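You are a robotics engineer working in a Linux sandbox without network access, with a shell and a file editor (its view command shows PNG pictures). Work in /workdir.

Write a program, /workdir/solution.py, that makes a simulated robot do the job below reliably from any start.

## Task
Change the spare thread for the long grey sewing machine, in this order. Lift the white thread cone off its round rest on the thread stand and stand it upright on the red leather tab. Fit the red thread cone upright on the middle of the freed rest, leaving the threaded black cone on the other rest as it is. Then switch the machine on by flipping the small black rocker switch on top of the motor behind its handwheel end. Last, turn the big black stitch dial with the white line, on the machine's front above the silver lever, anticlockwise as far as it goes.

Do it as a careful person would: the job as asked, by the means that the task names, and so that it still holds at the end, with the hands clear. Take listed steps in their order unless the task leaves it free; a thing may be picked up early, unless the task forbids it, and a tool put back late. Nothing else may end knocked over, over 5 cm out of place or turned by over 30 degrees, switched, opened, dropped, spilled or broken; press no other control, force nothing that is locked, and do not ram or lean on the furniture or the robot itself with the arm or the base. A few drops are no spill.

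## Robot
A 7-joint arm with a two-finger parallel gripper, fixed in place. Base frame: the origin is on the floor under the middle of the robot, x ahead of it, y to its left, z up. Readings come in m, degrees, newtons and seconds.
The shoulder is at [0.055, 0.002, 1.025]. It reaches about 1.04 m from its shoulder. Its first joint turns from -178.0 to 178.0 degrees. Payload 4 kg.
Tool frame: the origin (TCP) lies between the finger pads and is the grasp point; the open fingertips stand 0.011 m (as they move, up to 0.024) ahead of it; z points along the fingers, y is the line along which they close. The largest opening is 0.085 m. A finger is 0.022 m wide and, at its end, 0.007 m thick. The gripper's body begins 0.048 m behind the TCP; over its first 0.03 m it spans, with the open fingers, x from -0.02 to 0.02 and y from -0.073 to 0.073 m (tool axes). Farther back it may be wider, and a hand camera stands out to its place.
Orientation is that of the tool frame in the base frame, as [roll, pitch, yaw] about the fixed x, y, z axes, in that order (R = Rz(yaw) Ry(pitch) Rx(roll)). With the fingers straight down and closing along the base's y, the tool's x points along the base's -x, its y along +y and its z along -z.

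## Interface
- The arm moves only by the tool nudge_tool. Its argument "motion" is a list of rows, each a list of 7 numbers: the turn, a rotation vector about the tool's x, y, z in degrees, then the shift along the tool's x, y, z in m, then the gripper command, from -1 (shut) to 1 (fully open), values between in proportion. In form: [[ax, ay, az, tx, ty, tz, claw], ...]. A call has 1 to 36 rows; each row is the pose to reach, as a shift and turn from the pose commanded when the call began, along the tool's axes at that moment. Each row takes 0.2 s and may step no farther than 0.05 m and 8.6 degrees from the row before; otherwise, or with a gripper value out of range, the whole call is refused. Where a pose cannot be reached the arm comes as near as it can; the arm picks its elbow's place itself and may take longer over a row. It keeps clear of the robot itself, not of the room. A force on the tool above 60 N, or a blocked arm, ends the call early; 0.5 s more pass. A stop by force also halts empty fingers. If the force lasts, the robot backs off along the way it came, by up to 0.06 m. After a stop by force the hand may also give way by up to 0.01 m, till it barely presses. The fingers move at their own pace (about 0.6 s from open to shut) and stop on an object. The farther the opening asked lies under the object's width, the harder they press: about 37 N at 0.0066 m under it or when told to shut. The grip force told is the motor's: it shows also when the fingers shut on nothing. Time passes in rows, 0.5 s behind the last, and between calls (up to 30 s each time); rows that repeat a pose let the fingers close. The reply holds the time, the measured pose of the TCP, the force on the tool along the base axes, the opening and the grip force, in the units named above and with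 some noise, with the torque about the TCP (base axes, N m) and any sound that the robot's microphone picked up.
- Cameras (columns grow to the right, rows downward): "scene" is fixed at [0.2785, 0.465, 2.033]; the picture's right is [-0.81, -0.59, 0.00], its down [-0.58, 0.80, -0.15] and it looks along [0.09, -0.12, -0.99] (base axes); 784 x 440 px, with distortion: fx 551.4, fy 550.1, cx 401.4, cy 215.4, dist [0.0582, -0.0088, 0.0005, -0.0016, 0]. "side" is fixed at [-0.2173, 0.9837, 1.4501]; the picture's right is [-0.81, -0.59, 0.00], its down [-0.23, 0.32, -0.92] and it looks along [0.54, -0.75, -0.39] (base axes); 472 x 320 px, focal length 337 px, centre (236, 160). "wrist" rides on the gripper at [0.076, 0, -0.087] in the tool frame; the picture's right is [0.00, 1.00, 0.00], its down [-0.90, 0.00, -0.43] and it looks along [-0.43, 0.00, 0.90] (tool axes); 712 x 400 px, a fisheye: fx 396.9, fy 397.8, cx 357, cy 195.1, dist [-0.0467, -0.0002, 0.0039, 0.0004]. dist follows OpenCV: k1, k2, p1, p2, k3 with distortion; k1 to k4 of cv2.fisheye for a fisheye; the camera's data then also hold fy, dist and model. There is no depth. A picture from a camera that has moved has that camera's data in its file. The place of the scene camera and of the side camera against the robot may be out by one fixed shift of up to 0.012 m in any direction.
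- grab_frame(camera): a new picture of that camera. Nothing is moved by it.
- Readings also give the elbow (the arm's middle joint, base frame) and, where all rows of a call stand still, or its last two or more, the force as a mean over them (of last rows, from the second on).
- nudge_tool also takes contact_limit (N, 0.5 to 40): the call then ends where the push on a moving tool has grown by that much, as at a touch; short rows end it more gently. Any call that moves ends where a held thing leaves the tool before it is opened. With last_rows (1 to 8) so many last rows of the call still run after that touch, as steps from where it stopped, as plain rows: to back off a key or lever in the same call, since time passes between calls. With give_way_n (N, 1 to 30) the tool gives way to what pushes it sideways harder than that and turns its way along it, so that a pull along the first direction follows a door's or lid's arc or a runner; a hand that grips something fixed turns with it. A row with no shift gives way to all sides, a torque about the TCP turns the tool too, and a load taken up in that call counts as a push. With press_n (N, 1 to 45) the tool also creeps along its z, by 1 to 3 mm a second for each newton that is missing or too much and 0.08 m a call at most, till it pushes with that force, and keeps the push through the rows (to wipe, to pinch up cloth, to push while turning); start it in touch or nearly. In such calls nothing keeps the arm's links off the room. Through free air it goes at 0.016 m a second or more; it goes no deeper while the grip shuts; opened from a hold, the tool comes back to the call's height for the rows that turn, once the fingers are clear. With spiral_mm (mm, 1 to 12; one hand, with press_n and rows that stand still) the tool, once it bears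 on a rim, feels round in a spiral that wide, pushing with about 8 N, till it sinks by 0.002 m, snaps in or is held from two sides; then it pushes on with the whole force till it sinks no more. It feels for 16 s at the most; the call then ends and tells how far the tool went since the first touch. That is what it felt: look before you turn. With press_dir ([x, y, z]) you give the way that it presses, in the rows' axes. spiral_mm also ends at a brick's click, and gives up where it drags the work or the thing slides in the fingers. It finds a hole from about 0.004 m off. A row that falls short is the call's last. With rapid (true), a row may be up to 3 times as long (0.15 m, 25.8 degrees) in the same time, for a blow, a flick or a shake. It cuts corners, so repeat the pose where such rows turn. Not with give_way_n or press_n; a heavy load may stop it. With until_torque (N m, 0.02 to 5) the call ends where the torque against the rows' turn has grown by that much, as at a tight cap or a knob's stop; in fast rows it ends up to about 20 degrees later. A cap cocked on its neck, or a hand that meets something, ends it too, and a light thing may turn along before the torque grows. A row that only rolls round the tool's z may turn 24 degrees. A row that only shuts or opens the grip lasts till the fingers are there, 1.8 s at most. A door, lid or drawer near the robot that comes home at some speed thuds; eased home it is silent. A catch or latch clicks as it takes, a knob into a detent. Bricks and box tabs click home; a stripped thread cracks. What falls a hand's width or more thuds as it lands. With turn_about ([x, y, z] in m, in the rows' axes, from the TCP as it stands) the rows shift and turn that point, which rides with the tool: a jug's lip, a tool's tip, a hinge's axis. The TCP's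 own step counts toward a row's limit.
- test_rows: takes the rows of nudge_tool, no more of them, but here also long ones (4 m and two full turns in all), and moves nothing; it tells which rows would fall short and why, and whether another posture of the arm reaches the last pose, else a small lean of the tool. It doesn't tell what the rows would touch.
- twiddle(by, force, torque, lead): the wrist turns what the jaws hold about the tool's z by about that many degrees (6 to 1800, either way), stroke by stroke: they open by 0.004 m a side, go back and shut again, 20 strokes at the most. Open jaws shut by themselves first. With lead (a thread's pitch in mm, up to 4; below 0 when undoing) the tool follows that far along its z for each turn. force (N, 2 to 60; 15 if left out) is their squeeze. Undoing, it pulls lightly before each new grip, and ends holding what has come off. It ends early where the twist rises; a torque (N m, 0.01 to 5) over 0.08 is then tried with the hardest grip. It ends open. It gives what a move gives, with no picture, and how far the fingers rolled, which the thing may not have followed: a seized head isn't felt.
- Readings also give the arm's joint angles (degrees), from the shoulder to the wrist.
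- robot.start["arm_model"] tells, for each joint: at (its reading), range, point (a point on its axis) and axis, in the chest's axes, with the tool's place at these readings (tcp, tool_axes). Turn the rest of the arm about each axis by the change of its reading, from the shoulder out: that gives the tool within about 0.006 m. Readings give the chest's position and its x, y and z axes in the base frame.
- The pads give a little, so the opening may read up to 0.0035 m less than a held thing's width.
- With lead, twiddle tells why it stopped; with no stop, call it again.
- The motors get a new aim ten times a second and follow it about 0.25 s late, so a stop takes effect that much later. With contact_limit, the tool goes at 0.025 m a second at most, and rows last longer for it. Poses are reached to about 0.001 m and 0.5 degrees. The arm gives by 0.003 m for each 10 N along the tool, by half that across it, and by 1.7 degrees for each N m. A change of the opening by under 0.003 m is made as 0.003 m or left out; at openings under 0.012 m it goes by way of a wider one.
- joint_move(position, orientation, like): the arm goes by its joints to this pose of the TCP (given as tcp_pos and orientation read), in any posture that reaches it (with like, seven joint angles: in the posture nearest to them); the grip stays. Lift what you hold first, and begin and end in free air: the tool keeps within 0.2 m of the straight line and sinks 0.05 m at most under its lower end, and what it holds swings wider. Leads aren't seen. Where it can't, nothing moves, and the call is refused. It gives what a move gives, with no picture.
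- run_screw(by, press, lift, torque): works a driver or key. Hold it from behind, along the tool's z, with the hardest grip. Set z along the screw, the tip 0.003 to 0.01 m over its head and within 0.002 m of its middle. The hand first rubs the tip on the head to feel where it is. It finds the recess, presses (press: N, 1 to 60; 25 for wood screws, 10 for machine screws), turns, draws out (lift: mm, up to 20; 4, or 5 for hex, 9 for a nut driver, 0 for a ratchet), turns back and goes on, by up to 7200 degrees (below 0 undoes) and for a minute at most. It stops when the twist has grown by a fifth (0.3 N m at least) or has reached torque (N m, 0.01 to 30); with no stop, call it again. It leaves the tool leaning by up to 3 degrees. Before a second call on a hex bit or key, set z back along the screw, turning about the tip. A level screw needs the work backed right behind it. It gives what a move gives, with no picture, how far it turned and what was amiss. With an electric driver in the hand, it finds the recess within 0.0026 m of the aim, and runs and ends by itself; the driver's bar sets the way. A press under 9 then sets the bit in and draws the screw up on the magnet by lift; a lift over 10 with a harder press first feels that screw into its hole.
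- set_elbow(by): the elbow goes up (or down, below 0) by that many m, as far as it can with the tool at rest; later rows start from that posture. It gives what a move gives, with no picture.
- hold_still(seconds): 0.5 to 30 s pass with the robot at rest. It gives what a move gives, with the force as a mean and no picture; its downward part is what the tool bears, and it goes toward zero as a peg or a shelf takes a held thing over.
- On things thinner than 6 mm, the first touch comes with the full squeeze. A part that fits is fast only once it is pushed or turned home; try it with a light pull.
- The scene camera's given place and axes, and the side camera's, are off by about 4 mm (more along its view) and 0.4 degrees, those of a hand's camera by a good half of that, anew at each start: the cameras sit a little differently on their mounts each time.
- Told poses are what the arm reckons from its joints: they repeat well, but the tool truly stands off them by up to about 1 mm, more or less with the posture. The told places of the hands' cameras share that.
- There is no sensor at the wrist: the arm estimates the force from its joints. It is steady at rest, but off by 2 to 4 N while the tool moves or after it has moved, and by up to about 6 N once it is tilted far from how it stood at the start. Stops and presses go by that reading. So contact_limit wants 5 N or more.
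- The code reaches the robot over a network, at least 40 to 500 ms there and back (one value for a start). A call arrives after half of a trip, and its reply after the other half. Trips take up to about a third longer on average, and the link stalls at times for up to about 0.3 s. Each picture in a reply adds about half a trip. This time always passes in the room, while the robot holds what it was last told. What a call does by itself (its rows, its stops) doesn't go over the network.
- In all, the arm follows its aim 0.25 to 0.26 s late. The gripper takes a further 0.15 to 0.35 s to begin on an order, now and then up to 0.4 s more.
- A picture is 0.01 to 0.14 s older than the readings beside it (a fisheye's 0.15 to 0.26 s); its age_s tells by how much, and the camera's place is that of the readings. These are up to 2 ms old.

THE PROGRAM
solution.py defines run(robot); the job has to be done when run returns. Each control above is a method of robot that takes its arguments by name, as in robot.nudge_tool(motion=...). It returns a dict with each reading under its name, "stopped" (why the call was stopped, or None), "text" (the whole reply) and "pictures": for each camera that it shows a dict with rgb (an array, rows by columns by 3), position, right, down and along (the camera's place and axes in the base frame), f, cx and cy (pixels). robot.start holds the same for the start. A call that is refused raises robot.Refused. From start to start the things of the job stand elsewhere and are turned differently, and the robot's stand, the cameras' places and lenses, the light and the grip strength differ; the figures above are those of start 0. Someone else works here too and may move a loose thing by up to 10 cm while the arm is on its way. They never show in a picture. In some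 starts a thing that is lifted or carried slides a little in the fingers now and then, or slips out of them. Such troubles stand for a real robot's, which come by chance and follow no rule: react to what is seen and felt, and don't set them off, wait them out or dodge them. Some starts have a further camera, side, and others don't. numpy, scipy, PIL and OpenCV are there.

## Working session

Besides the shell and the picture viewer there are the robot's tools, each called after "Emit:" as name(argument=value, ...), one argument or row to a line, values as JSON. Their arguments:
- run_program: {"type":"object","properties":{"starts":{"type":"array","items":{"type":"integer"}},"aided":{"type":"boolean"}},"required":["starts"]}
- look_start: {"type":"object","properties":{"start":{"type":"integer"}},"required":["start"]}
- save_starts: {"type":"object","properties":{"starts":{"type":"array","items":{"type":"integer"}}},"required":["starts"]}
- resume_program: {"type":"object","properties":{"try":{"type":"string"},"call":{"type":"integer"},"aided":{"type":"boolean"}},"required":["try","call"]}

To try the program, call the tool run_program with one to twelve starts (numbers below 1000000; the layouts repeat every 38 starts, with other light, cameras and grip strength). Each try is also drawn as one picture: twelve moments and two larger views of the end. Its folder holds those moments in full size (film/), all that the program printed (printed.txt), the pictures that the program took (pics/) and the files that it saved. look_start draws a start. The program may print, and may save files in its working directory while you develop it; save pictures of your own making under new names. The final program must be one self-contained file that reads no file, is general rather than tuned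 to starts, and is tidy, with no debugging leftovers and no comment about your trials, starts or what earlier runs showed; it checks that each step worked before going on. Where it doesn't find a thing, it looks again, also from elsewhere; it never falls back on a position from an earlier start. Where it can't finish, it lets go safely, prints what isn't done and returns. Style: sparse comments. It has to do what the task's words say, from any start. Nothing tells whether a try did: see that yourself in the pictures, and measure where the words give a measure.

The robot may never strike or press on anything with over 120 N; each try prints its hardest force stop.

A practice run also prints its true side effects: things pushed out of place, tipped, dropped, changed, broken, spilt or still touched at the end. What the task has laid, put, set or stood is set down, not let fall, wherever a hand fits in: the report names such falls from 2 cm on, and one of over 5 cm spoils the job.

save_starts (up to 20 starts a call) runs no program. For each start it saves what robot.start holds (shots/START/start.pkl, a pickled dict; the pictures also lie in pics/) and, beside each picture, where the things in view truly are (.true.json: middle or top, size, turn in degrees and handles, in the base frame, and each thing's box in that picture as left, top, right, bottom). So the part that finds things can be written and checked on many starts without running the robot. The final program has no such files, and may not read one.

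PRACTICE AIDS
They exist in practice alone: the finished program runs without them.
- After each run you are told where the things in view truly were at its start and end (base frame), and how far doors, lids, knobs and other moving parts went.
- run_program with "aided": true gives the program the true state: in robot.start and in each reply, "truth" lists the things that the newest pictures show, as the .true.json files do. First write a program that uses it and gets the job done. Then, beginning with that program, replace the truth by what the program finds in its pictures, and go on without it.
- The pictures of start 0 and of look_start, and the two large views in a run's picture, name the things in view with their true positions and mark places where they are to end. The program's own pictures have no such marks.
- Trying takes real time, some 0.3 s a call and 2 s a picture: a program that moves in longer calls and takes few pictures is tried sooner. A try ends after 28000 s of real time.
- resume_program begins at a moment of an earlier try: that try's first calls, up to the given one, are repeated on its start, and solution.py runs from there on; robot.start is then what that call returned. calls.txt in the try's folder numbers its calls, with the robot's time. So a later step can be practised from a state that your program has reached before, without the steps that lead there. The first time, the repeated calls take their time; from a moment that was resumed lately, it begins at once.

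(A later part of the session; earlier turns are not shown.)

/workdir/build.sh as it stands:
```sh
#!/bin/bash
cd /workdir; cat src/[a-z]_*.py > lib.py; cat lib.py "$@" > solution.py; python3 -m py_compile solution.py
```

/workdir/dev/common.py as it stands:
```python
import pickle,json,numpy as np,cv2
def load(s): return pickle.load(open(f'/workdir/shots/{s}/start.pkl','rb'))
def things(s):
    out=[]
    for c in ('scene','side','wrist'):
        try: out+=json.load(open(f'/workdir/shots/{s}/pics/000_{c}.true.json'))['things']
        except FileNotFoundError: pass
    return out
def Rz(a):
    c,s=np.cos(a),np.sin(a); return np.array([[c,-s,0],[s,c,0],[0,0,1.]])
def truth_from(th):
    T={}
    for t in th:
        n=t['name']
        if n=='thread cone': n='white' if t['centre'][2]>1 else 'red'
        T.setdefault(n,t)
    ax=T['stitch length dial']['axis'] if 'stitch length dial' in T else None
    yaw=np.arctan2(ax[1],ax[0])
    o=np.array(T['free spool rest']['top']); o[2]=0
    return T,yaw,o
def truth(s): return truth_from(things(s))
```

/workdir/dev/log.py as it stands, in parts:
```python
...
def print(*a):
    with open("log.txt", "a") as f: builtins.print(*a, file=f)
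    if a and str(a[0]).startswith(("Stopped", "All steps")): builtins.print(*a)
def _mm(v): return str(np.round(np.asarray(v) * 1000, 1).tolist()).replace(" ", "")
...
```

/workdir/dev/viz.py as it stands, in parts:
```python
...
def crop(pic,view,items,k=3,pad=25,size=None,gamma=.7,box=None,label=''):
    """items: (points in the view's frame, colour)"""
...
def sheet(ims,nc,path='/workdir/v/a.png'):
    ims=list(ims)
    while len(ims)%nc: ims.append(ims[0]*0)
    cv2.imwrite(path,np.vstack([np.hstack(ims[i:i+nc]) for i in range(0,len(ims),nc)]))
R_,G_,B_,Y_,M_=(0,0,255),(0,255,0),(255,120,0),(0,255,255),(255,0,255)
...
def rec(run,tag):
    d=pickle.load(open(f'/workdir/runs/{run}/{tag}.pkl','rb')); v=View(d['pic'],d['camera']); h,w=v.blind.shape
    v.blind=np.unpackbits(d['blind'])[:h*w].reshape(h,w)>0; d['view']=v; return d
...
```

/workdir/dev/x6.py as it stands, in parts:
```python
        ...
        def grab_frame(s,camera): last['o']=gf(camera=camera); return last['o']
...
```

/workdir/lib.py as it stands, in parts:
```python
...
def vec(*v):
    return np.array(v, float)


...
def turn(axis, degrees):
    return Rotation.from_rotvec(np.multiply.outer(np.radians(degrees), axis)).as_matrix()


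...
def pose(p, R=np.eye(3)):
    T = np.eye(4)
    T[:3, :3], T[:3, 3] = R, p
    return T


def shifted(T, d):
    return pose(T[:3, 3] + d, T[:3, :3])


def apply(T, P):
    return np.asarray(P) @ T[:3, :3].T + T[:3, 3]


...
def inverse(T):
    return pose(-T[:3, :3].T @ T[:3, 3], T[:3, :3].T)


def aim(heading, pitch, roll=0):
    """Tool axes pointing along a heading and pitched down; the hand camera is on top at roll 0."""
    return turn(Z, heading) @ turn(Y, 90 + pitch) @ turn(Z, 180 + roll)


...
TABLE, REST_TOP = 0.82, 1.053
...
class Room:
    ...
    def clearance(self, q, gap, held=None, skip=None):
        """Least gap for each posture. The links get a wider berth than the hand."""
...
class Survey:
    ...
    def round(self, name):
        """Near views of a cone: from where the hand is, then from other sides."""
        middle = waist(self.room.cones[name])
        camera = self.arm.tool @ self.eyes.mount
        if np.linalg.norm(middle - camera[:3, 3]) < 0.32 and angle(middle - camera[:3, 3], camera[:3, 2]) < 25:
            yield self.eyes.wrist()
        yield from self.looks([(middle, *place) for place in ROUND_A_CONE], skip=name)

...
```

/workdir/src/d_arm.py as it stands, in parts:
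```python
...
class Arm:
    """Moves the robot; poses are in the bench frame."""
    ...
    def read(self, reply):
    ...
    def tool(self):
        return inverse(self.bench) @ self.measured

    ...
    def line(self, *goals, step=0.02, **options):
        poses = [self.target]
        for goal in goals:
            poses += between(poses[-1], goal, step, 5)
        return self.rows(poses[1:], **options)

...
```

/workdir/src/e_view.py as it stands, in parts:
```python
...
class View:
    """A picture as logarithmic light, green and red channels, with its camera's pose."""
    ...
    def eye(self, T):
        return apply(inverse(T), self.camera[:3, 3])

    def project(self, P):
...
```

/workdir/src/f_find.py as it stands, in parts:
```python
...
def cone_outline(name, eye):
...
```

Emit:
run_program(
  starts=[112,113,123,124,126,127,129,140,149,116],
)

```text
start 112: the program ran to its end; ended at 252 s after 122 calls; force stops 0; side effects: none; picture: runs/022_start112/film.png
truly, at the start (base frame, m): thread cone middle [0.614, 0.516, 1.12], turned 90.0 degrees; leather tab middle [0.113, 0.176, 0.821], turned 179.0 degrees; thread cone middle [0.256, 0.323, 0.887], turned 97.0 degrees; free spool rest top [0.614, 0.516, 1.053], turned 90.0 degrees; machine power switch middle [0.443, 0.457, 1.015], turned to -12.0 degrees (shut -12.0, open 12.0); stitch length dial middle [0.298, 0.525, 0.925], turned to 60.0 degrees (shut 0.0, open 120.0); handwheel middle [0.362, 0.338, 0.984], turned to 0.0 degrees (shut 0.0, open 360.0)
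truly, at the end (base frame, m): thread cone middle [0.113, 0.179, 0.89], turned -150.0 degrees; leather tab middle [0.113, 0.176, 0.821], turned 179.0 degrees; thread cone middle [0.616, 0.517, 1.12], turned 111.0 degrees; free spool rest top [0.614, 0.516, 1.053], turned 90.0 degrees; machine power switch middle [0.443, 0.457, 1.015], turned to 12.0 degrees (shut -12.0, open 12.0); stitch length dial middle [0.298, 0.525, 0.925], turned to 0.3 degrees (shut 0.0, open 120.0); handwheel middle [0.362, 0.338, 0.984], turned to 0.0 degrees (shut 0.0, open 360.0); threaded cone middle [0.68, 0.34, 1.121], turned 90.0 degrees; oil reservoir lid middle [0.283, 0.415, 0.886], turned to -0.0 degrees (shut 0.0, open 110.0); winder tension knob middle [0.396, 0.584, 1.077], turned to 90.0 degrees (shut 0.0, open 180.0); sewing thread middle [0.69, 0.453, 1.248]
truly, parts that move: machine power switch turns from -12 (shut) to 12 (open) degrees: -12 at the start, -12 to 12 on the way, 12 at the end; stitch length dial turns from 0 (shut) to 120 (open) degrees: 60 at the start, 0.3 to 60.1 on the way, 0.3 at the end; handwheel turns from 0 (shut) to 360 (open) degrees: 0 at the start, 0 to 0 on the way, 0 at the end; oil reservoir lid turns from 0 (shut) to 110 (open) degrees: -0 at the start, -0 to -0 on the way, -0 at the end; winder tension knob turns from 0 (shut) to 180 (open) degrees: 90 at the start, 90 to 90 on the way, 90 at the end; bobbin winder latch turns from 0 (shut) to 46 (open) degrees: 0 at the start, 0 to 0 on the way, 0 at the end; reverse lever turns from 0 (shut) to 22 (open) degrees: -0 at the start, -0 to -0 on the way, -0 at the end
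All steps are done.

start 113: the program ran to its end; ended at 200 s after 108 calls; force stops 0; side effects: none; picture: runs/022_start113/film.png
truly, at the start (base frame, m): thread cone middle [0.814, -0.083, 1.12], turned 90.0 degrees; leather tab middle [0.404, -0.463, 0.821], turned 90.0 degrees; thread cone middle [0.578, -0.405, 0.887], turned -69.0 degrees; free spool rest top [0.814, -0.083, 1.053], turned 90.0 degrees; machine power switch middle [0.643, -0.143, 1.015], turned to -12.0 degrees (shut -12.0, open 12.0); stitch length dial middle [0.498, -0.075, 0.925], turned to 60.0 degrees (shut 0.0, open 120.0); winder tension knob middle [0.596, -0.015, 1.077], turned to 90.0 degrees (shut 0.0, open 180.0); wound bobbin middle [0.572, 0.079, 1.05], turned 90.0 degrees; bobbin winder latch middle [0.587, 0.1, 1.05], turned to 0.0 degrees (shut 0.0, open 46.0); handwheel middle [0.562, -0.262, 0.984], turned to 0.0 degrees (shut 0.0, open 360.0); reverse lever middle [0.478, -0.075, 0.871], turned to -0.0 degrees (shut 0.0, open 22.0); oil reservoir lid middle [0.483, -0.185, 0.886], turned to -0.0 degrees (shut 0.0, open 110.0)
truly, at the end (base frame, m): thread cone middle [0.406, -0.463, 0.89], turned 61.0 degrees; leather tab middle [0.404, -0.463, 0.821], turned 90.0 degrees; thread cone middle [0.815, -0.084, 1.12], turned -40.0 degrees; free spool rest top [0.814, -0.083, 1.053], turned 90.0 degrees; machine power switch middle [0.643, -0.143, 1.015], turned to 12.0 degrees (shut -12.0, open 12.0); stitch length dial middle [0.498, -0.075, 0.925], turned to 0.0 degrees (shut 0.0, open 120.0); handwheel middle [0.562, -0.262, 0.984], turned to 0.0 degrees (shut 0.0, open 360.0); oil reservoir lid middle [0.483, -0.185, 0.886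], turned to -0.0 degrees (shut 0.0, open 110.0); threaded cone middle [0.88, -0.26, 1.121], turned 90.0 degrees; winder tension knob middle [0.596, -0.015, 1.077], turned to 90.0 degrees (shut 0.0, open 180.0); reverse lever middle [0.478, -0.075, 0.871], turned to -0.0 degrees (shut 0.0, open 22.0); sewing thread middle [0.89, -0.147, 1.248]
truly, parts that move: machine power switch turns from -12 (shut) to 12 (open) degrees: -12 at the start, -12 to 12 on the way, 12 at the end; stitch length dial turns from 0 (shut) to 120 (open) degrees: 60 at the start, -0 to 60 on the way, 0 at the end; winder tension knob turns from 0 (shut) to 180 (open) degrees: 90 at the start, 90 to 90 on the way, 90 at the end; bobbin winder latch turns from 0 (shut) to 46 (open) degrees: 0 at the start, 0 to 0 on the way, 0 at the end; handwheel turns from 0 (shut) to 360 (open) degrees: 0 at the start, 0 to 0 on the way, 0 at the end; reverse lever turns from 0 (shut) to 22 (open) degrees: -0 at the start, -0 to -0 on the way, -0 at the end; oil reservoir lid turns from 0 (shut) to 110 (open) degrees: -0 at the start, -0 to -0 on the way, -0 at the end
All steps are done.

start 123: the program ran to its end; ended at 229 s after 124 calls; force stops 0; side effects: none; picture: runs/022_start123/film.png
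truly, at the start (base frame, m): thread cone middle [0.664, 0.566, 1.12], turned 90.0 degrees; leather tab middle [0.275, 0.241, 0.821], turned -63.0 degrees; thread cone middle [0.29, 0.35, 0.887], turned -20.0 degrees; free spool rest top [0.664, 0.566, 1.053], turned 90.0 degrees; machine power switch middle [0.493, 0.507, 1.015], turned to -12.0 degrees (shut -12.0, open 12.0); stitch length dial middle [0.348, 0.575, 0.925], turned to 60.0 degrees (shut 0.0, open 120.0)
truly, at the end (base frame, m): thread cone middle [0.274, 0.243, 0.89], turned 179.0 degrees; leather tab middle [0.275, 0.24, 0.821], turned -63.0 degrees; thread cone middle [0.663, 0.566, 1.12], turned 9.0 degrees; free spool rest top [0.664, 0.566, 1.053], turned 90.0 degrees; machine power switch middle [0.493, 0.507, 1.015], turned to 12.0 degrees (shut -12.0, open 12.0); stitch length dial middle [0.348, 0.575, 0.925], turned to 0.4 degrees (shut 0.0, open 120.0); handwheel middle [0.412, 0.388, 0.984], turned to 0.0 degrees (shut 0.0, open 360.0); threaded cone middle [0.73, 0.39, 1.121], turned 90.0 degrees; oil reservoir lid middle [0.333, 0.465, 0.886], turned to -0.0 degrees (shut 0.0, open 110.0); winder tension knob middle [0.446, 0.634, 1.077], turned to 90.0 degrees (shut 0.0, open 180.0); sewing thread middle [0.74, 0.503, 1.248]
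truly, parts that move: machine power switch turns from -12 (shut) to 12 (open) degrees: -12 at the start, -12 to 12 on the way, 12 at the end; stitch length dial turns from 0 (shut) to 120 (open) degrees: 60 at the start, 0.4 to 60 on the way, 0.4 at the end; handwheel turns from 0 (shut) to 360 (open) degrees: 0 at the start, 0 to 0 on the way, 0 at the end; oil reservoir lid turns from 0 (shut) to 110 (open) degrees: -0 at the start, -0 to -0 on the way, -0 at the end; winder tension knob turns from 0 (shut) to 180 (open) degrees: 90 at the start, 90 to 90 on the way, 90 at the end; bobbin winder latch turns from 0 (shut) to 46 (open) degrees: 0 at the start, 0 to 0 on the way, 0 at the end; reverse lever turns from 0 (shut) to 22 (open) degrees: -0 at the start, -0 to -0 on the way, -0 at the end
All steps are done.

start 124: the program ran to its end; ended at 219 s after 116 calls; force stops 0; side effects: none; picture: runs/022_start124/film.png
truly, at the start (base frame, m): thread cone middle [0.614, 0.516, 1.12], turned 90.0 degrees; leather tab middle [0.153, 0.262, 0.821], turned -46.0 degrees; thread cone middle [0.414, 0.159, 0.887], turned -141.0 degrees; free spool rest top [0.614, 0.516, 1.053], turned 90.0 degrees; machine power switch middle [0.442, 0.457, 1.015], turned to -12.0 degrees (shut -12.0, open 12.0); stitch length dial middle [0.298, 0.525, 0.925], turned to 60.0 degrees (shut 0.0, open 120.0); handwheel middle [0.362, 0.338, 0.984], turned to 0.0 degrees (shut 0.0, open 360.0); threaded cone middle [0.68, 0.34, 1.121], turned 90.0 degrees
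truly, at the end (base frame, m): thread cone middle [0.155, 0.265, 0.89], turned 164.0 degrees; leather tab middle [0.153, 0.262, 0.821], turned -46.0 degrees; thread cone middle [0.616, 0.518, 1.12], turned 174.0 degrees; free spool rest top [0.614, 0.516, 1.053], turned 90.0 degrees; machine power switch middle [0.443, 0.457, 1.015], turned to 12.0 degrees (shut -12.0, open 12.0); stitch length dial middle [0.298, 0.525, 0.925], turned to 0.0 degrees (shut 0.0, open 120.0); handwheel middle [0.362, 0.338, 0.984], turned to 0.0 degrees (shut 0.0, open 360.0); threaded cone middle [0.68, 0.34, 1.121], turned 90.0 degrees; oil reservoir lid middle [0.283, 0.415, 0.886], turned to -0.0 degrees (shut 0.0, open 110.0); winder tension knob middle [0.396, 0.585, 1.077], turned to 90.0 degrees (shut 0.0, open 180.0); sewing thread middle [0.69, 0.453, 1.248]
truly, parts that move: machine power switch turns from -12 (shut) to 12 (open) degrees: -12 at the start, -12 to 12 on the way, 12 at the end; stitch length dial turns from 0 (shut) to 120 (open) degrees: 60 at the start, 0 to 60 on the way, 0 at the end; handwheel turns from 0 (shut) to 360 (open) degrees: 0 at the start, 0 to 0 on the way, 0 at the end; oil reservoir lid turns from 0 (shut) to 110 (open) degrees: -0 at the start, -0 to -0 on the way, -0 at the end; winder tension knob turns from 0 (shut) to 180 (open) degrees: 90 at the start, 90 to 90 on the way, 90 at the end; bobbin winder latch turns from 0 (shut) to 46 (open) degrees: 0 at the start, 0 to 0 on the way, 0 at the end; reverse lever turns from 0 (shut) to 22 (open) degrees: -0 at the start, -0 to -0 on the way, -0 at the end
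All steps are done.

start 126: the program ran to its end; ended at 254 s after 127 calls; force stops 0; side effects: none; picture: runs/022_start126/film.png
truly, at the start (base frame, m): thread cone middle [0.466, -0.664, 1.12], turned 0.0 degrees; leather tab middle [0.183, -0.24, 0.821], turned 26.0 degrees; thread cone middle [0.092, -0.425, 0.887], turned 108.0 degrees; free spool rest top [0.466, -0.664, 1.053], turned 0.0 degrees; machine power switch middle [0.407, -0.493, 1.015], turned to -12.0 degrees (shut -12.0, open 12.0); stitch length dial middle [0.475, -0.348, 0.925], turned to 60.0 degrees (shut 0.0, open 120.0); handwheel middle [0.288, -0.412, 0.984], turned to 0.0 degrees (shut 0.0, open 360.0); winder tension knob middle [0.534, -0.446, 1.077], turned to 90.0 degrees (shut 0.0, open 180.0); oil reservoir lid middle [0.365, -0.333, 0.886], turned to -0.0 degrees (shut 0.0, open 110.0); wound bobbin middle [0.629, -0.422, 1.05], turned 0.0 degrees
truly, at the end (base frame, m): thread cone middle [0.183, -0.244, 0.89], turned -75.0 degrees; leather tab middle [0.183, -0.24, 0.821], turned 27.0 degrees; thread cone middle [0.466, -0.665, 1.12], turned 78.0 degrees; free spool rest top [0.466, -0.664, 1.053], turned 0.0 degrees; machine power switch middle [0.407, -0.493, 1.015], turned to 12.0 degrees (shut -12.0, open 12.0); stitch length dial middle [0.475, -0.348, 0.925], turned to 0.2 degrees (shut 0.0, open 120.0); handwheel middle [0.288, -0.412, 0.984], turned to 0.0 degrees (shut 0.0, open 360.0); threaded cone middle [0.29, -0.73, 1.121], turned 0.0 degrees; oil reservoir lid middle [0.365, -0.333, 0.886], turned to -0.0 degrees (shut 0.0, open 110.0); winder tension knob middle [0.534, -0.446, 1.077], turned to 90.0 degrees (shut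 0.0, open 180.0); sewing thread middle [0.403, -0.74, 1.248]
truly, parts that move: machine power switch turns from -12 (shut) to 12 (open) degrees: -12 at the start, -12 to 12 on the way, 12 at the end; stitch length dial turns from 0 (shut) to 120 (open) degrees: 60 at the start, 0.2 to 60 on the way, 0.2 at the end; handwheel turns from 0 (shut) to 360 (open) degrees: 0 at the start, 0 to 0 on the way, 0 at the end; winder tension knob turns from 0 (shut) to 180 (open) degrees: 90 at the start, 90 to 90 on the way, 90 at the end; oil reservoir lid turns from 0 (shut) to 110 (open) degrees: -0 at the start, -0 to -0 on the way, -0 at the end; reverse lever turns from 0 (shut) to 22 (open) degrees: -0 at the start, -0 to -0 on the way, -0 at the end; bobbin winder latch turns from 0 (shut) to 46 (open) degrees: 0 at the start, 0 to 0 on the way, 0 at the end
All steps are done.

start 127: the program ran to its end; ended at 236 s after 120 calls; force stops 0; side effects: none; picture: runs/022_start127/film.png
truly, at the start (base frame, m): thread cone middle [0.466, -0.664, 1.12], turned 0.0 degrees; leather tab middle [0.26, -0.231, 0.821], turned -12.0 degrees; thread cone middle [0.114, -0.591, 0.887], turned -176.0 degrees; free spool rest top [0.466, -0.664, 1.053], turned 0.0 degrees; machine power switch middle [0.407, -0.493, 1.015], turned to -12.0 degrees (shut -12.0, open 12.0); stitch length dial middle [0.475, -0.348, 0.925], turned to 60.0 degrees (shut 0.0, open 120.0); handwheel middle [0.288, -0.412, 0.984], turned to 0.0 degrees (shut 0.0, open 360.0); winder tension knob middle [0.534, -0.446, 1.077], turned to 90.0 degrees (shut 0.0, open 180.0); oil reservoir lid middle [0.365, -0.333, 0.886], turned to -0.0 degrees (shut 0.0, open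 110.0)
truly, at the end (base frame, m): thread cone middle [0.259, -0.235, 0.89], turned -60.0 degrees; leather tab middle [0.26, -0.231, 0.821], turned -12.0 degrees; thread cone middle [0.467, -0.667, 1.12], turned 169.0 degrees; free spool rest top [0.466, -0.664, 1.053], turned 0.0 degrees; machine power switch middle [0.407, -0.493, 1.015], turned to 12.0 degrees (shut -12.0, open 12.0); stitch length dial middle [0.475, -0.348, 0.925], turned to 0.0 degrees (shut 0.0, open 120.0); handwheel middle [0.288, -0.412, 0.984], turned to 0.0 degrees (shut 0.0, open 360.0); oil reservoir lid middle [0.365, -0.333, 0.886], turned to -0.0 degrees (shut 0.0, open 110.0); threaded cone middle [0.29, -0.73, 1.121], turned 0.0 degrees; winder tension knob middle [0.534, -0.446, 1.077], turned to 90.0 degrees (shut 0.0, open 180.0); reverse lever middle [0.475, -0.328, 0.871], turned to -0.0 degrees (shut 0.0, open 22.0); sewing thread middle [0.403, -0.74, 1.248]
truly, parts that move: machine power switch turns from -12 (shut) to 12 (open) degrees: -12 at the start, -12 to 12 on the way, 12 at the end; stitch length dial turns from 0 (shut) to 120 (open) degrees: 60 at the start, -0 to 60 on the way, 0 at the end; handwheel turns from 0 (shut) to 360 (open) degrees: 0 at the start, 0 to 0 on the way, 0 at the end; winder tension knob turns from 0 (shut) to 180 (open) degrees: 90 at the start, 90 to 90 on the way, 90 at the end; oil reservoir lid turns from 0 (shut) to 110 (open) degrees: -0 at the start, -0 to -0 on the way, -0 at the end; reverse lever turns from 0 (shut) to 22 (open) degrees: -0 at the start, -0 to -0 on the way, -0 at the end; bobbin winder latch turns from 0 (shut) to 46 (open) degrees: 0 at the start, 0 to 0 on the way, 0 at the end
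All steps are done.

start 129: the program ran to its end; ended at 266 s after 147 calls; force stops 0; side effects: none; picture: runs/022_start129/film.png
truly, at the start (base frame, m): thread cone middle [0.564, 0.566, 1.12], turned 90.0 degrees; leather tab middle [0.217, 0.306, 0.821], turned -131.0 degrees; thread cone middle [0.382, 0.22, 0.887], turned 122.0 degrees; free spool rest top [0.564, 0.566, 1.053], turned 90.0 degrees; machine power switch middle [0.393, 0.507, 1.015], turned to -12.0 degrees (shut -12.0, open 12.0); stitch length dial middle [0.248, 0.575, 0.925], turned to 60.0 degrees (shut 0.0, open 120.0); handwheel middle [0.312, 0.388, 0.984], turned to 0.0 degrees (shut 0.0, open 360.0); threaded cone middle [0.63, 0.39, 1.121], turned 90.0 degrees
truly, at the end (base frame, m): thread cone middle [0.216, 0.307, 0.89], turned 59.0 degrees; leather tab middle [0.217, 0.306, 0.821], turned -131.0 degrees; thread cone middle [0.565, 0.566, 1.12], turned 39.0 degrees; free spool rest top [0.564, 0.566, 1.053], turned 90.0 degrees; machine power switch middle [0.393, 0.507, 1.015], turned to 12.0 degrees (shut -12.0, open 12.0); stitch length dial middle [0.248, 0.575, 0.925], turned to 0.0 degrees (shut 0.0, open 120.0); handwheel middle [0.312, 0.388, 0.984], turned to 0.0 degrees (shut 0.0, open 360.0); threaded cone middle [0.63, 0.39, 1.121], turned 90.0 degrees; oil reservoir lid middle [0.233, 0.465, 0.886], turned to -0.0 degrees (shut 0.0, open 110.0); winder tension knob middle [0.346, 0.634, 1.077], turned to 90.0 degrees (shut 0.0, open 180.0); sewing thread middle [0.64, 0.503, 1.248]
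truly, parts that move: machine power switch turns from -12 (shut) to 12 (open) degrees: -12 at the start, -12 to 12 on the way, 12 at the end; stitch length dial turns from 0 (shut) to 120 (open) degrees: 60 at the start, 0 to 60 on the way, 0 at the end; handwheel turns from 0 (shut) to 360 (open) degrees: 0 at the start, 0 to 0 on the way, 0 at the end; oil reservoir lid turns from 0 (shut) to 110 (open) degrees: -0 at the start, -0 to -0 on the way, -0 at the end; winder tension knob turns from 0 (shut) to 180 (open) degrees: 90 at the start, 90 to 90 on the way, 90 at the end; bobbin winder latch turns from 0 (shut) to 46 (open) degrees: 0 at the start, 0 to 0 on the way, 0 at the end; reverse lever turns from 0 (shut) to 22 (open) degrees: -0 at the start, -0 to -0 on the way, -0 at the end
All steps are done.

start 140: the program ran to its end; ended at 263 s after 135 calls; force stops 0; side effects: none; picture: runs/022_start140/film.png
truly, at the start (base frame, m): thread cone middle [0.664, 0.566, 1.12], turned 90.0 degrees; leather tab middle [0.146, 0.234, 0.821], turned -4.0 degrees; thread cone middle [0.407, 0.189, 0.887], turned 157.0 degrees; free spool rest top [0.664, 0.566, 1.053], turned 90.0 degrees; machine power switch middle [0.493, 0.507, 1.015], turned to -12.0 degrees (shut -12.0, open 12.0); stitch length dial middle [0.348, 0.575, 0.925], turned to 60.0 degrees (shut 0.0, open 120.0)
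truly, at the end (base frame, m): thread cone middle [0.142, 0.239, 0.89], turned 180.0 degrees; leather tab middle [0.146, 0.234, 0.821], turned -4.0 degrees; thread cone middle [0.663, 0.562, 1.12], turned 93.0 degrees; free spool rest top [0.664, 0.566, 1.053], turned 90.0 degrees; machine power switch middle [0.493, 0.507, 1.015], turned to 12.0 degrees (shut -12.0, open 12.0); stitch length dial middle [0.348, 0.575, 0.925], turned to 0.5 degrees (shut 0.0, open 120.0); handwheel middle [0.412, 0.388, 0.984], turned to 0.0 degrees (shut 0.0, open 360.0); threaded cone middle [0.73, 0.39, 1.121], turned 90.0 degrees; oil reservoir lid middle [0.333, 0.465, 0.886], turned to -0.0 degrees (shut 0.0, open 110.0); winder tension knob middle [0.446, 0.634, 1.077], turned to 90.0 degrees (shut 0.0, open 180.0); sewing thread middle [0.74, 0.503, 1.248]
truly, parts that move: machine power switch turns from -12 (shut) to 12 (open) degrees: -12 at the start, -12 to 12 on the way, 12 at the end; stitch length dial turns from 0 (shut) to 120 (open) degrees: 60 at the start, 0.5 to 60 on the way, 0.5 at the end; handwheel turns from 0 (shut) to 360 (open) degrees: 0 at the start, 0 to 0 on the way, 0 at the end; oil reservoir lid turns from 0 (shut) to 110 (open) degrees: -0 at the start, -0 to -0 on the way, -0 at the end; winder tension knob turns from 0 (shut) to 180 (open) degrees: 90 at the start, 90 to 90 on the way, 90 at the end; reverse lever turns from 0 (shut) to 22 (open) degrees: -0 at the start, -0 to -0 on the way, -0 at the end; bobbin winder latch turns from 0 (shut) to 46 (open) degrees: 0 at the start, 0 to 0 on the way, 0 at the end
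All steps are done.

start 149: the program ran to its end; ended at 232 s after 125 calls; force stops 0; side effects: none; picture: runs/022_start149/film.png
truly, at the start (base frame, m): thread cone middle [0.614, 0.516, 1.12], turned 90.0 degrees; leather tab middle [0.193, 0.281, 0.821], turned -155.0 degrees; thread cone middle [0.361, 0.145, 0.887], turned 77.0 degrees; free spool rest top [0.614, 0.516, 1.053], turned 90.0 degrees; machine power switch middle [0.443, 0.457, 1.015], turned to -12.0 degrees (shut -12.0, open 12.0); stitch length dial middle [0.298, 0.525, 0.925], turned to 60.0 degrees (shut 0.0, open 120.0); handwheel middle [0.362, 0.338, 0.984], turned to 0.0 degrees (shut 0.0, open 360.0); winder tension knob middle [0.396, 0.584, 1.077], turned to 90.0 degrees (shut 0.0, open 180.0); oil reservoir lid middle [0.283, 0.415, 0.886], turned to -0.0 degrees (shut 0.0, open 110.0)
truly, at the end (base frame, m): thread cone middle [0.192, 0.281, 0.89], turned 45.0 degrees; leather tab middle [0.193, 0.281, 0.821], turned -155.0 degrees; thread cone middle [0.614, 0.517, 1.12], turned 33.0 degrees; free spool rest top [0.614, 0.516, 1.053], turned 90.0 degrees; machine power switch middle [0.443, 0.457, 1.015], turned to 12.0 degrees (shut -12.0, open 12.0); stitch length dial middle [0.298, 0.525, 0.925], turned to -0.0 degrees (shut 0.0, open 120.0); handwheel middle [0.362, 0.338, 0.984], turned to 0.0 degrees (shut 0.0, open 360.0); threaded cone middle [0.68, 0.34, 1.121], turned 90.0 degrees; oil reservoir lid middle [0.283, 0.415, 0.886], turned to -0.0 degrees (shut 0.0, open 110.0); winder tension knob middle [0.396, 0.584, 1.077], turned to 90.0 degrees (shut 0.0, open 180.0); sewing thread middle [0.69, 0.453, 1.248]
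truly, parts that move: machine power switch turns from -12 (shut) to 12 (open) degrees: -12 at the start, -12 to 12 on the way, 12 at the end; stitch length dial turns from 0 (shut) to 120 (open) degrees: 60 at the start, -0 to 60.1 on the way, -0 at the end; handwheel turns from 0 (shut) to 360 (open) degrees: 0 at the start, 0 to 0 on the way, 0 at the end; winder tension knob turns from 0 (shut) to 180 (open) degrees: 90 at the start, 90 to 90 on the way, 90 at the end; oil reservoir lid turns from 0 (shut) to 110 (open) degrees: -0 at the start, -0 to -0 on the way, -0 at the end; bobbin winder latch turns from 0 (shut) to 46 (open) degrees: 0 at the start, 0 to 0 on the way, 0 at the end; reverse lever turns from 0 (shut) to 22 (open) degrees: -0 at the start, -0 to -0 on the way, -0 at the end
All steps are done.

start 116: the program ran to its end; ended at 237 s after 121 calls; force stops 0; side effects: none; picture: runs/022_start116/film.png
truly, at the start (base frame, m): thread cone middle [0.184, 0.814, 1.12], turned 180.0 degrees; leather tab middle [0.534, 0.36, 0.821], turned -142.0 degrees; thread cone middle [0.482, 0.476, 0.887], turned 7.0 degrees; free spool rest top [0.184, 0.814, 1.053], turned 180.0 degrees; machine power switch middle [0.243, 0.643, 1.015], turned to -12.0 degrees (shut -12.0, open 12.0); stitch length dial middle [0.175, 0.498, 0.925], turned to 60.0 degrees (shut 0.0, open 120.0)
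truly, at the end (base frame, m): thread cone middle [0.535, 0.36, 0.89], turned -170.0 degrees; leather tab middle [0.534, 0.36, 0.821], turned -142.0 degrees; thread cone middle [0.185, 0.813, 1.12], turned 41.0 degrees; free spool rest top [0.184, 0.814, 1.053], turned 180.0 degrees; machine power switch middle [0.243, 0.643, 1.015], turned to 12.0 degrees (shut -12.0, open 12.0); stitch length dial middle [0.175, 0.498, 0.925], turned to 0.3 degrees (shut 0.0, open 120.0); handwheel middle [0.362, 0.562, 0.984], turned to 0.0 degrees (shut 0.0, open 360.0); oil reservoir lid middle [0.285, 0.483, 0.886], turned to -0.0 degrees (shut 0.0, open 110.0); winder tension knob middle [0.116, 0.596, 1.077], turned to 90.0 degrees (shut 0.0, open 180.0); threaded cone middle [0.36, 0.88, 1.121], turned 180.0 degrees; reverse lever middle [0.175, 0.478, 0.871], turned to -0.0 degrees (shut 0.0, open 22.0); sewing thread middle [0.247, 0.89, 1.248]
truly, parts that move: machine power switch turns from -12 (shut) to 12 (open) degrees: -12 at the start, -12 to 12 on the way, 12 at the end; stitch length dial turns from 0 (shut) to 120 (open) degrees: 60 at the start, 0.3 to 60.4 on the way, 0.3 at the end; handwheel turns from 0 (shut) to 360 (open) degrees: 0 at the start, 0 to 0 on the way, 0 at the end; oil reservoir lid turns from 0 (shut) to 110 (open) degrees: -0 at the start, -0 to -0 on the way, -0 at the end; winder tension knob turns from 0 (shut) to 180 (open) degrees: 90 at the start, 90 to 90 on the way, 90 at the end; reverse lever turns from 0 (shut) to 22 (open) degrees: -0 at the start, -0 to -0 on the way, -0 at the end; bobbin winder latch turns from 0 (shut) to 46 (open) degrees: 0 at the start, 0 to 0 on the way, 0 at the end
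All steps are done.
```

```bash
cd /workdir && python3 dev/odd.py 022
```

```text
022_start112 {} [] low share 0.8 
022_start113 {} [] low share 0.77 
022_start116 {'rock': 1} [] low share 0.9 
022_start123 {} [] low share 0.63 
022_start124 {} [] low share 0.74 
022_start126 {} ['tab35@70.4', 'tab33@78.0'] low share 0.73 
022_start127 {} [] low share 0.82 
022_start129 {'picks': 1, 'puts': 1, 'lowerF': 1, 'unseated': 1} [] low share 0.84 
022_start140 {'lowerF': 1} [] low share 0.75 
022_start149 {} [] low share 0.76 
```

```bash
cd /workdir && for s in 129 140; do echo == $s; grep -B9 -A7 "lower.*= False" runs/022_start$s/log.txt | grep -v "find_tab\|find_cone .* red.*None" | sed 's/the force on the tool changed by as much as was asked.*\[\]/touch/; s/ \[[0-9.]*s\]//' | cut -c1-135; done; grep -B3 "seated.*= False" runs/022_start129/log.txt | cut -c1-120
```

```text
== 129
  83.4   find_cone wrist09 red share 0.91 = [-181.6,-346.6,820.0]@0.0
  86.1   find_cone wrist10 red share 0.93 = [-181.3,-346.9,820.0]@0.0
  88.5   find_cone wrist11 red share 0.93 = [-181.1,-347.0,820.0]@0.0
  92.6   hold gap 0.0547 force 40.5 in tool [-42.9,-0.0,25.0] = None
  95.8 > put 
 103.0   travel len 2.3 legs 2 to [-0.2,-0.1,1202.8] z [ 0.43  0.75 -0.5 ] = True
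 105.2   * stopped in row 8: touch F [0.5, 5.0, 0.7] M [0.06, -0.33, -0.42] z 1.1776
 106.7   * stopped in row 3: touch F [0.8, 4.9, 0.2] M [0.13, -0.34, -0.51] z 1.1777
 107.9   * stopped in row 3: touch F [0.8, 4.6, 0.7] M [0.09, -0.38, -0.59] z 1.1771
 107.9   lower spot [0.0,0.0,1053.0] foot [0.2,0.9,1126.5]@-59.8 F [0.8 4.6 0.7] = False
 113.2   travel len 0.1 legs 1 to [0.4,0.0,1203.2] z [ 0.43  0.75 -0.5 ] = True
 121.9   * stopped in row 10: touch F [-0.9, 3.4, 0.3] M [0.04, -0.32, -0.58] z 1.1127
 123.6   * stopped in row 5: touch F [-1.3, 4.9, 1.8] M [-0.11, -0.25, -0.68] z 1.1127
 123.6   lower spot [0.0,0.0,1053.0] foot [-0.2,-0.3,1062.1]@-60.0 F [-1.3  4.9  1.8] = True
 129.7   find_cone wrist12 red share 0.86 = [-7.9,-6.7,1053.0]@0.0
 129.7   find_rest wrist12 share 0.91 = [-0.2,-0.6,1053.0]
 129.7   seated red = False
== 140
  96.4   find_cone wrist10 red share 0.88 = [-255.1,-377.9,820.0]@0.0
  99.6   find_cone wrist11 red share 0.95 = [-254.5,-378.1,820.0]@0.0
 102.5   find_cone wrist12 red share 0.92 = [-254.4,-378.2,820.0]@0.0
 106.5   hold gap 0.054 force 23.5 in tool [-44.1,-0.3,24.5] = None
 109.8 > put 
 117.0   travel len 2.5 legs 3 to [0.5,1.2,1203.4] z [ 0.44  0.75 -0.5 ] = True
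 119.7   * stopped in row 9: touch F [0.7, -1.0, -1.5] M [0.27, 0.11, 0.03] z 1.1743
 121.3   * stopped in row 3: touch F [0.9, -0.4, -1.1] M [0.3, 0.07, 0.14] z 1.1743
 122.8   * stopped in row 3: touch F [1.2, -1.0, -0.5] M [0.33, 0.01, 0.11] z 1.1743
 122.8   lower spot [0.0,0.0,1053.0] foot [0.1,0.1,1123.9]@-59.9 F [ 1.2 -1.  -0.5] = False
 127.1   * gap 0.054 -> 0.0536
 128.4   travel len 0.0 legs 1 to [0.2,0.1,1205.7] z [ 0.44  0.75 -0.5 ] = True
 139.0   * stopped in row 16: touch F [-1.2, -2.9, 0.0] M [0.06, 0.08, 0.08] z 1.1045
 141.0   * stopped in row 7: touch F [-1.4, -3.1, 0.3] M [0.21, 0.06, 0.02] z 1.1036
 141.0   lower spot [0.0,0.0,1053.0] foot [-0.5,-0.1,1051.2]@-60.1 F [-1.4 -3.1  0.3] = True
 147.6   find_cone wrist13 red share 0.81 = [-0.7,-4.8,1053.0]@0.0
 147.6   find_rest wrist13 share 0.94 = [-0.6,-0.4,1053.0]
 123.6   lower spot [0.0,0.0,1053.0] foot [-0.2,-0.3,1062.1]@-60.0 F [-1.3  4.9  1.8] = True [0.0s]
 129.7   find_cone wrist12 red share 0.86 = [-7.9,-6.7,1053.0]@0.0 [0.4s]
 129.7   find_rest wrist12 share 0.91 = [-0.2,-0.6,1053.0] [0.0s]
 129.7   seated red = False [0.5s]
```

```bash
cd /workdir && grep -n " 10[3-9]\.[0-9] s" runs/022_start129/calls.txt; grep "bench \[" runs/022_start129/log.txt | cut -c1-60; cat > dev/refuse.py <<'E'

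def _run(robot):
    arm = Arm(robot); arm.claw = -1.0
    arm.room.bench = pose(vec(.564, .566, 0), turn(Z, -.1))
    for c in ("scene", "wrist", "side"):
        if c in robot.start["pictures"] or c != "side":
            cv2.imwrite(f"my_{c}.png", robot.grab_frame(camera=c)["pictures"][c]["rgb"][..., ::-1])
    def say():
        print(_mm(arm.tool[:3, 3]), np.degrees(arm.q).round(1), "F", arm.reply["wrist_force"], "M", arm.reply["wrist_torque"], "clear", arm.room.clearance(arm.q[None], arm.gap).round(3))
    for k in range(14):
        say(); arm.line(shifted(arm.target, -0.007 * Z), step=0.002)
    say()
    cv2.imwrite("my_scene2.png", robot.grab_frame(camera="scene")["pictures"]["scene"]["rgb"][..., ::-1])
E
./build.sh dev/log.py dev/refuse.py
```

```text
56:56 103.0 s joint_move
57:57 105.2 s nudge_tool
58:58 106.7 s nudge_tool
59:59 107.9 s nudge_tool
  11.2 bench [564.6,566.4,0.0]@-0.2 tab in base [216.1,307.6
```

Emit:
resume_program(
  try="022_start129",
  call=56,
)

```text
start 129: the program ran to its end; ended at 123 s after 17 calls; force stops 0; side effects: cone is still touched; picture: runs/023_start129/film.png
truly, at the start (base frame, m): thread cone middle [0.564, 0.566, 1.12], turned 90.0 degrees; leather tab middle [0.217, 0.306, 0.821], turned -131.0 degrees; thread cone middle [0.382, 0.22, 0.887], turned 122.0 degrees; free spool rest top [0.564, 0.566, 1.053], turned 90.0 degrees; machine power switch middle [0.393, 0.507, 1.015], turned to -12.0 degrees (shut -12.0, open 12.0); stitch length dial middle [0.248, 0.575, 0.925], turned to 60.0 degrees (shut 0.0, open 120.0); handwheel middle [0.312, 0.388, 0.984], turned to 0.0 degrees (shut 0.0, open 360.0); threaded cone middle [0.63, 0.39, 1.121], turned 90.0 degrees
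truly, at the end (base frame, m): thread cone middle [0.216, 0.307, 0.89], turned 59.0 degrees; leather tab middle [0.217, 0.306, 0.821], turned -131.0 degrees; thread cone middle [0.572, 0.578, 1.154], turned 62.0 degrees; free spool rest top [0.564, 0.566, 1.053], turned 90.0 degrees; machine power switch middle [0.393, 0.507, 1.015], turned to -12.0 degrees (shut -12.0, open 12.0); stitch length dial middle [0.248, 0.575, 0.925], turned to 60.0 degrees (shut 0.0, open 120.0); sewing thread middle [0.64, 0.503, 1.248]; threaded cone middle [0.63, 0.39, 1.121], turned 90.0 degrees; winder tension knob middle [0.346, 0.634, 1.077], turned to 90.0 degrees (shut 0.0, open 180.0); sewing thread middle [0.493, 0.832, 1.19]; slate webbing roll middle [0.602, 0.495, 0.854], turned 90.0 degrees; wound bobbin middle [0.322, 0.729, 1.05], turned 90.0 degrees; bobbin winder latch middle [0.337, 0.75, 1.05], turned to 0.0 degrees (shut 0.0, open 46.0); cone holder peg middle [0.525, 0.606, 0.839], turned 90.0 degrees; large webbing roll middle [0.595, 0.473, 0.831], turned -140.0 degrees; oily tissue middle [0.417, 0.636, 0.841], its own corners [[0.496, 0.535, 0.847], [0.431, 0.759, 0.848], [0.332, 0.731, 0.84], [0.408, 0.519, 0.881]], 90% lying open
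truly, parts that move: machine power switch turns from -12 (shut) to 12 (open) degrees: -12 at the start, -12 to -12 on the way, -12 at the end; stitch length dial turns from 0 (shut) to 120 (open) degrees: 60 at the start, 60 to 60 on the way, 60 at the end; handwheel turns from 0 (shut) to 360 (open) degrees: 0 at the start, 0 to 0 on the way, 0 at the end; oil reservoir lid turns from 0 (shut) to 110 (open) degrees: -0 at the start, -0 to -0 on the way, -0 at the end; winder tension knob turns from 0 (shut) to 180 (open) degrees: 90 at the start, 90 to 90 on the way, 90 at the end; bobbin winder latch turns from 0 (shut) to 46 (open) degrees: 0 at the start, 0 to 0 on the way, 0 at the end; reverse lever turns from 0 (shut) to 22 (open) degrees: -0 at the start, -0 to -0 on the way, -0 at the end
```

```bash
cd /workdir; d=$(ls -d runs/023*); echo $d; cut -c1-190 $d/log.txt | head -20; ls $d
```

```text
runs/023_start129
[0.3,0.4,1202.6] [ 41.1  26.6  -1.6  71.2 -32.6  27.6  39.1] F [-0.4, 4.8, -1.7] M [0.03, -0.32, -0.72] clear [0.041]
[0.5,0.1,1196.1] [ 40.5  26.7  -2.5  72.3 -33.1  26.5  40.1] F [-0.7, 4.0, -2.1] M [0.16, -0.37, -0.62] clear [0.042]
[0.8,0.8,1187.9] [ 40.   27.   -3.4  73.3 -33.7  25.3  41.1] F [-0.2, 4.0, -2.0] M [0.05, -0.38, -0.47] clear [0.044]
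[0.5,0.7,1181.1] [ 39.5  27.2  -4.2  74.2 -34.2  24.2  42. ] F [-0.9, 4.8, -1.1] M [-0.04, -0.38, -0.66] clear [0.045]
[0.4,1.1,1178.4] [ 38.8  27.3  -5.4  75.2 -34.9  22.7  43.2] F [0.5, 5.0, 3.1] M [0.2, -0.41, -0.45] clear [0.047]
[0.4,1.1,1178.0] [ 38.2  27.2  -6.4  75.9 -35.4  21.5  44.2] F [0.3, 4.8, 9.0] M [0.17, -0.42, -0.49] clear [0.047]
[1.0,1.4,1176.0] [ 37.6  27.4  -7.3  76.5 -36.   20.4  45.1] F [-0.3, 5.9, 13.1] M [0.07, -0.57, -0.57] clear [0.048]
[0.7,0.4,1175.8] [ 36.9  27.3  -8.3  77.1 -36.4  19.5  45.9] F [-1.7, 4.7, 18.9] M [0.03, -0.52, -0.58] clear [0.047]
[0.4,0.3,1175.6] [ 36.4  27.3  -9.3  77.7 -36.8  18.5  46.8] F [-1.8, 4.4, 24.0] M [0.04, -0.52, -0.57] clear [0.049]
 116.1   * stopped in row 4: the arm was blocked; the commanded pose is now the measured one [] F [-1.0, 4.6, -0.5] M [0.01, -0.57, -0.61] z 1.1748
[1.1,0.8,1174.8] [ 35.4  27.3 -10.8  78.3 -37.   17.2  47.5] F [-1.0, 4.6, -0.5] M [0.01, -0.57, -0.61] clear [0.049]
[0.5,1.6,1167.9] [ 34.7  27.7 -12.   79.2 -37.5  15.9  48.6] F [-1.0, 2.8, -1.5] M [0.14, -0.38, -0.5] clear [0.051]
[1.0,1.0,1160.6] [ 33.7  28.1 -13.5  80.1 -38.   14.7  49.7] F [-1.3, 4.5, -2.4] M [0.08, -0.47, -0.63] clear [0.054]
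[0.9,1.0,1152.9] [ 32.7  28.6 -15.   80.9 -38.4  13.4  50.9] F [-0.6, 3.7, -0.9] M [0.1, -0.27, -0.53] clear [0.056]
[0.6,0.5,1146.1] [ 31.7  29.1 -16.7  81.8 -38.8  12.   52. ] F [-0.9, 4.9, -0.8] M [0.01, -0.3, -0.5] clear [0.061]
[1.0,0.8,1140.0] [ 30.8  29.6 -18.2  82.4 -39.1  10.9  53. ] F [-1.0, 4.9, -2.0] M [-0.01, -0.33, -0.56] clear [0.064]
calls.txt
film
film.png
log.txt
my_scene.png
my_scene2.png
my_wrist.png
pics
printed.txt
solution.py
```

```bash
cd /workdir && python3 - <<'E'
import cv2,numpy as np,glob
d='runs/023_start129/'
w=cv2.imread(d+'my_wrist.png'); f=cv2.imread(d+'film.png')
print(f.shape, glob.glob(d+'pics/*.png'))
big=f[620:980]
g=lambda im:(255*(im/255.)**.7).astype(np.uint8)
top=np.zeros((400,1280,3),np.uint8); top[:,:712]=g(w)
s=[p for p in glob.glob(d+'my_side.png')]
if s: top[:320,720:720+472]=cv2.imread(s[0])
cv2.imwrite('v/a.png',np.vstack([top,big]))
E
```

```text
(1000, 1280, 3) ['runs/023_start129/pics/074_scene.png', 'runs/023_start129/pics/093_scene.png', 'runs/023_start129/pics/075_wrist.png']
```

View /workdir/v/a.png

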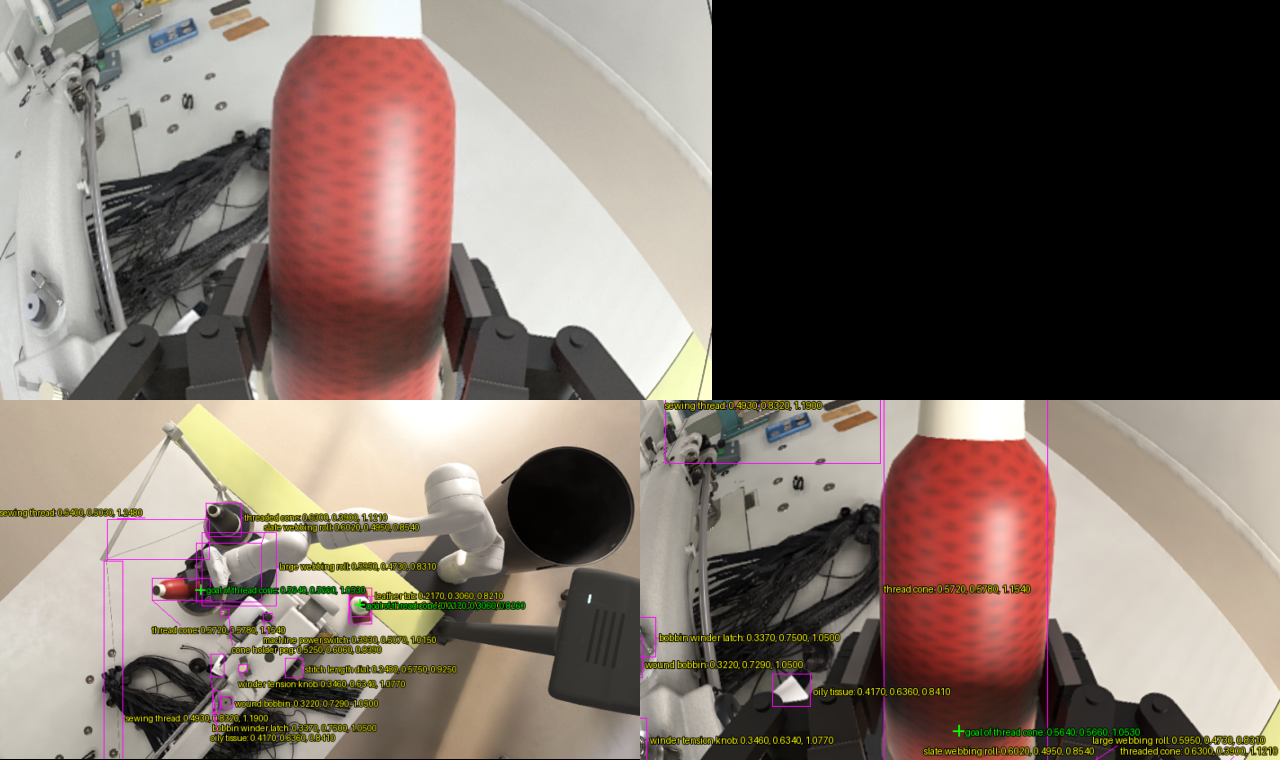

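```bash
cd /workdir && python3 - <<'E'
import sys; sys.path.insert(0,'dev')
from viz import *
ims=[]
P=np.array([[0,0,REST_TOP],[0,0,REST_TOP+.073]])
for p in sorted(glob.glob('runs/02[012]_start*/*.pkl')):
    run,tag=p.split('/')[1],p.split('/')[2][:-4]; d=rec(run,tag)
    if any(np.hypot(*T[:2,3])<.05 for T in d['cones'].values()): continue
    if d['held'] is not None and np.hypot(*d['tool'][:2,3])<.2: continue
    v=d['view']; uv=v.project(P); e=v.camera[:3,3]
    if not v.read(P)[1].all() or (P[0]-e)@v.camera[:3,2]<0: continue
    ims.append((np.linalg.norm(uv[0]-uv[1]),run,tag))
ims.sort(reverse=True); print(ims[:10]); out=[]
for _,run,tag in ims[:8]:
    d=rec(run,tag); out.append(crop(d['pic'],d['view'],[(P,G_)],pad=45,size=(300,300),label=run[4:]+tag))
sheet(out,4)
E
```

```text
[(np.float64(21.84232030093059), '021_start37', 'scene14'), (np.float64(21.84232030093059), '021_start37', 'scene07'), (np.float64(19.251649767543526), '021_start12', 'scene14'), (np.float64(19.251649767543526), '021_start12', 'scene07'), (np.float64(18.639281282814586), '022_start112', 'scene07'), (np.float64(18.37727554761547), '020_start31', 'scene07'), (np.float64(17.164693598627178), '020_start27', 'scene07'), (np.float64(16.93247973803288), '020_start33', 'scene07'), (np.float64(15.571129122629404), '022_start113', 'scene07'), (np.float64(15.294517109337328), '022_start123', 'scene07')]
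```

View /workdir/v/a.png

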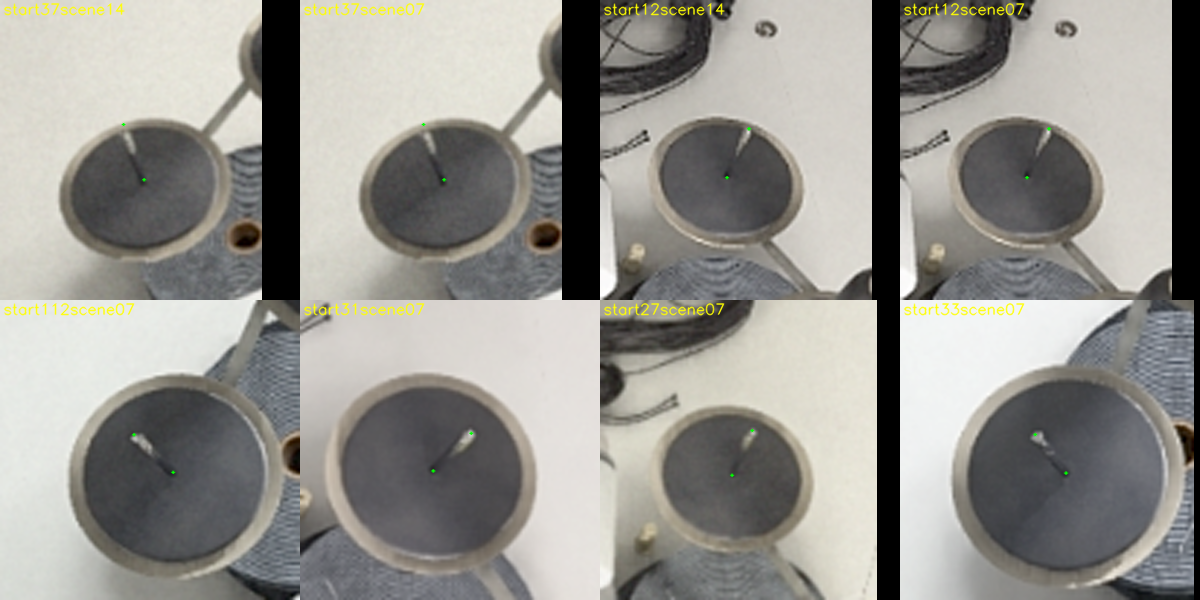

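```bash
cd /workdir && python3 - <<'E'
import sys,json; sys.path.insert(0,'dev')
from viz import *
from scipy.spatial.transform import Rotation
M=[]
for p in sorted(glob.glob('runs/02[02]_start*/wrist02.pkl')):
    d=rec(p.split('/')[1],'wrist02'); m=inverse(d['tool'])@d['camera']; M.append([*(m[:3,3]*1000),np.degrees(np.arctan2(-m[0,2],m[2,2])),d['pic']['f'],*d['pic']['rgb'].shape[:2]])
print(np.array(M).min(0),np.array(M).max(0))
d=rec('022_start129','wrist11'); mount=inverse(d['tool'])@d['camera']; print(mount[:3,3]*1000)
held=pose(vec(-.0429,0,.025),inverse(pose(0*Z,aim(0,30)))[:3,:3])
out=[]
for f in ('075_wrist',):
    pic=dict(d['pic'],rgb=cv2.imread(f'runs/023_start129/pics/{f}.png')[...,::-1]); v=View(pic,mount)
    for tilt in (0,10,20):
        T=held@pose(.05*Z,turn(Y,tilt))@pose(-.05*Z); o=cone_outline('red',v.eye(T))
        out.append(crop(pic,v,[(apply(T,o.points),G_)],box=(150,0,560,400),k=1,label=tilt))
sheet(out,3)
E
```

```text
[ 72.   -3.3 -89.6  25.3 396.9 400.  712. ] [ 78.2   1.8 -82.   25.6 396.9 400.  712. ]
[ 76.1   0.  -85.7]
```

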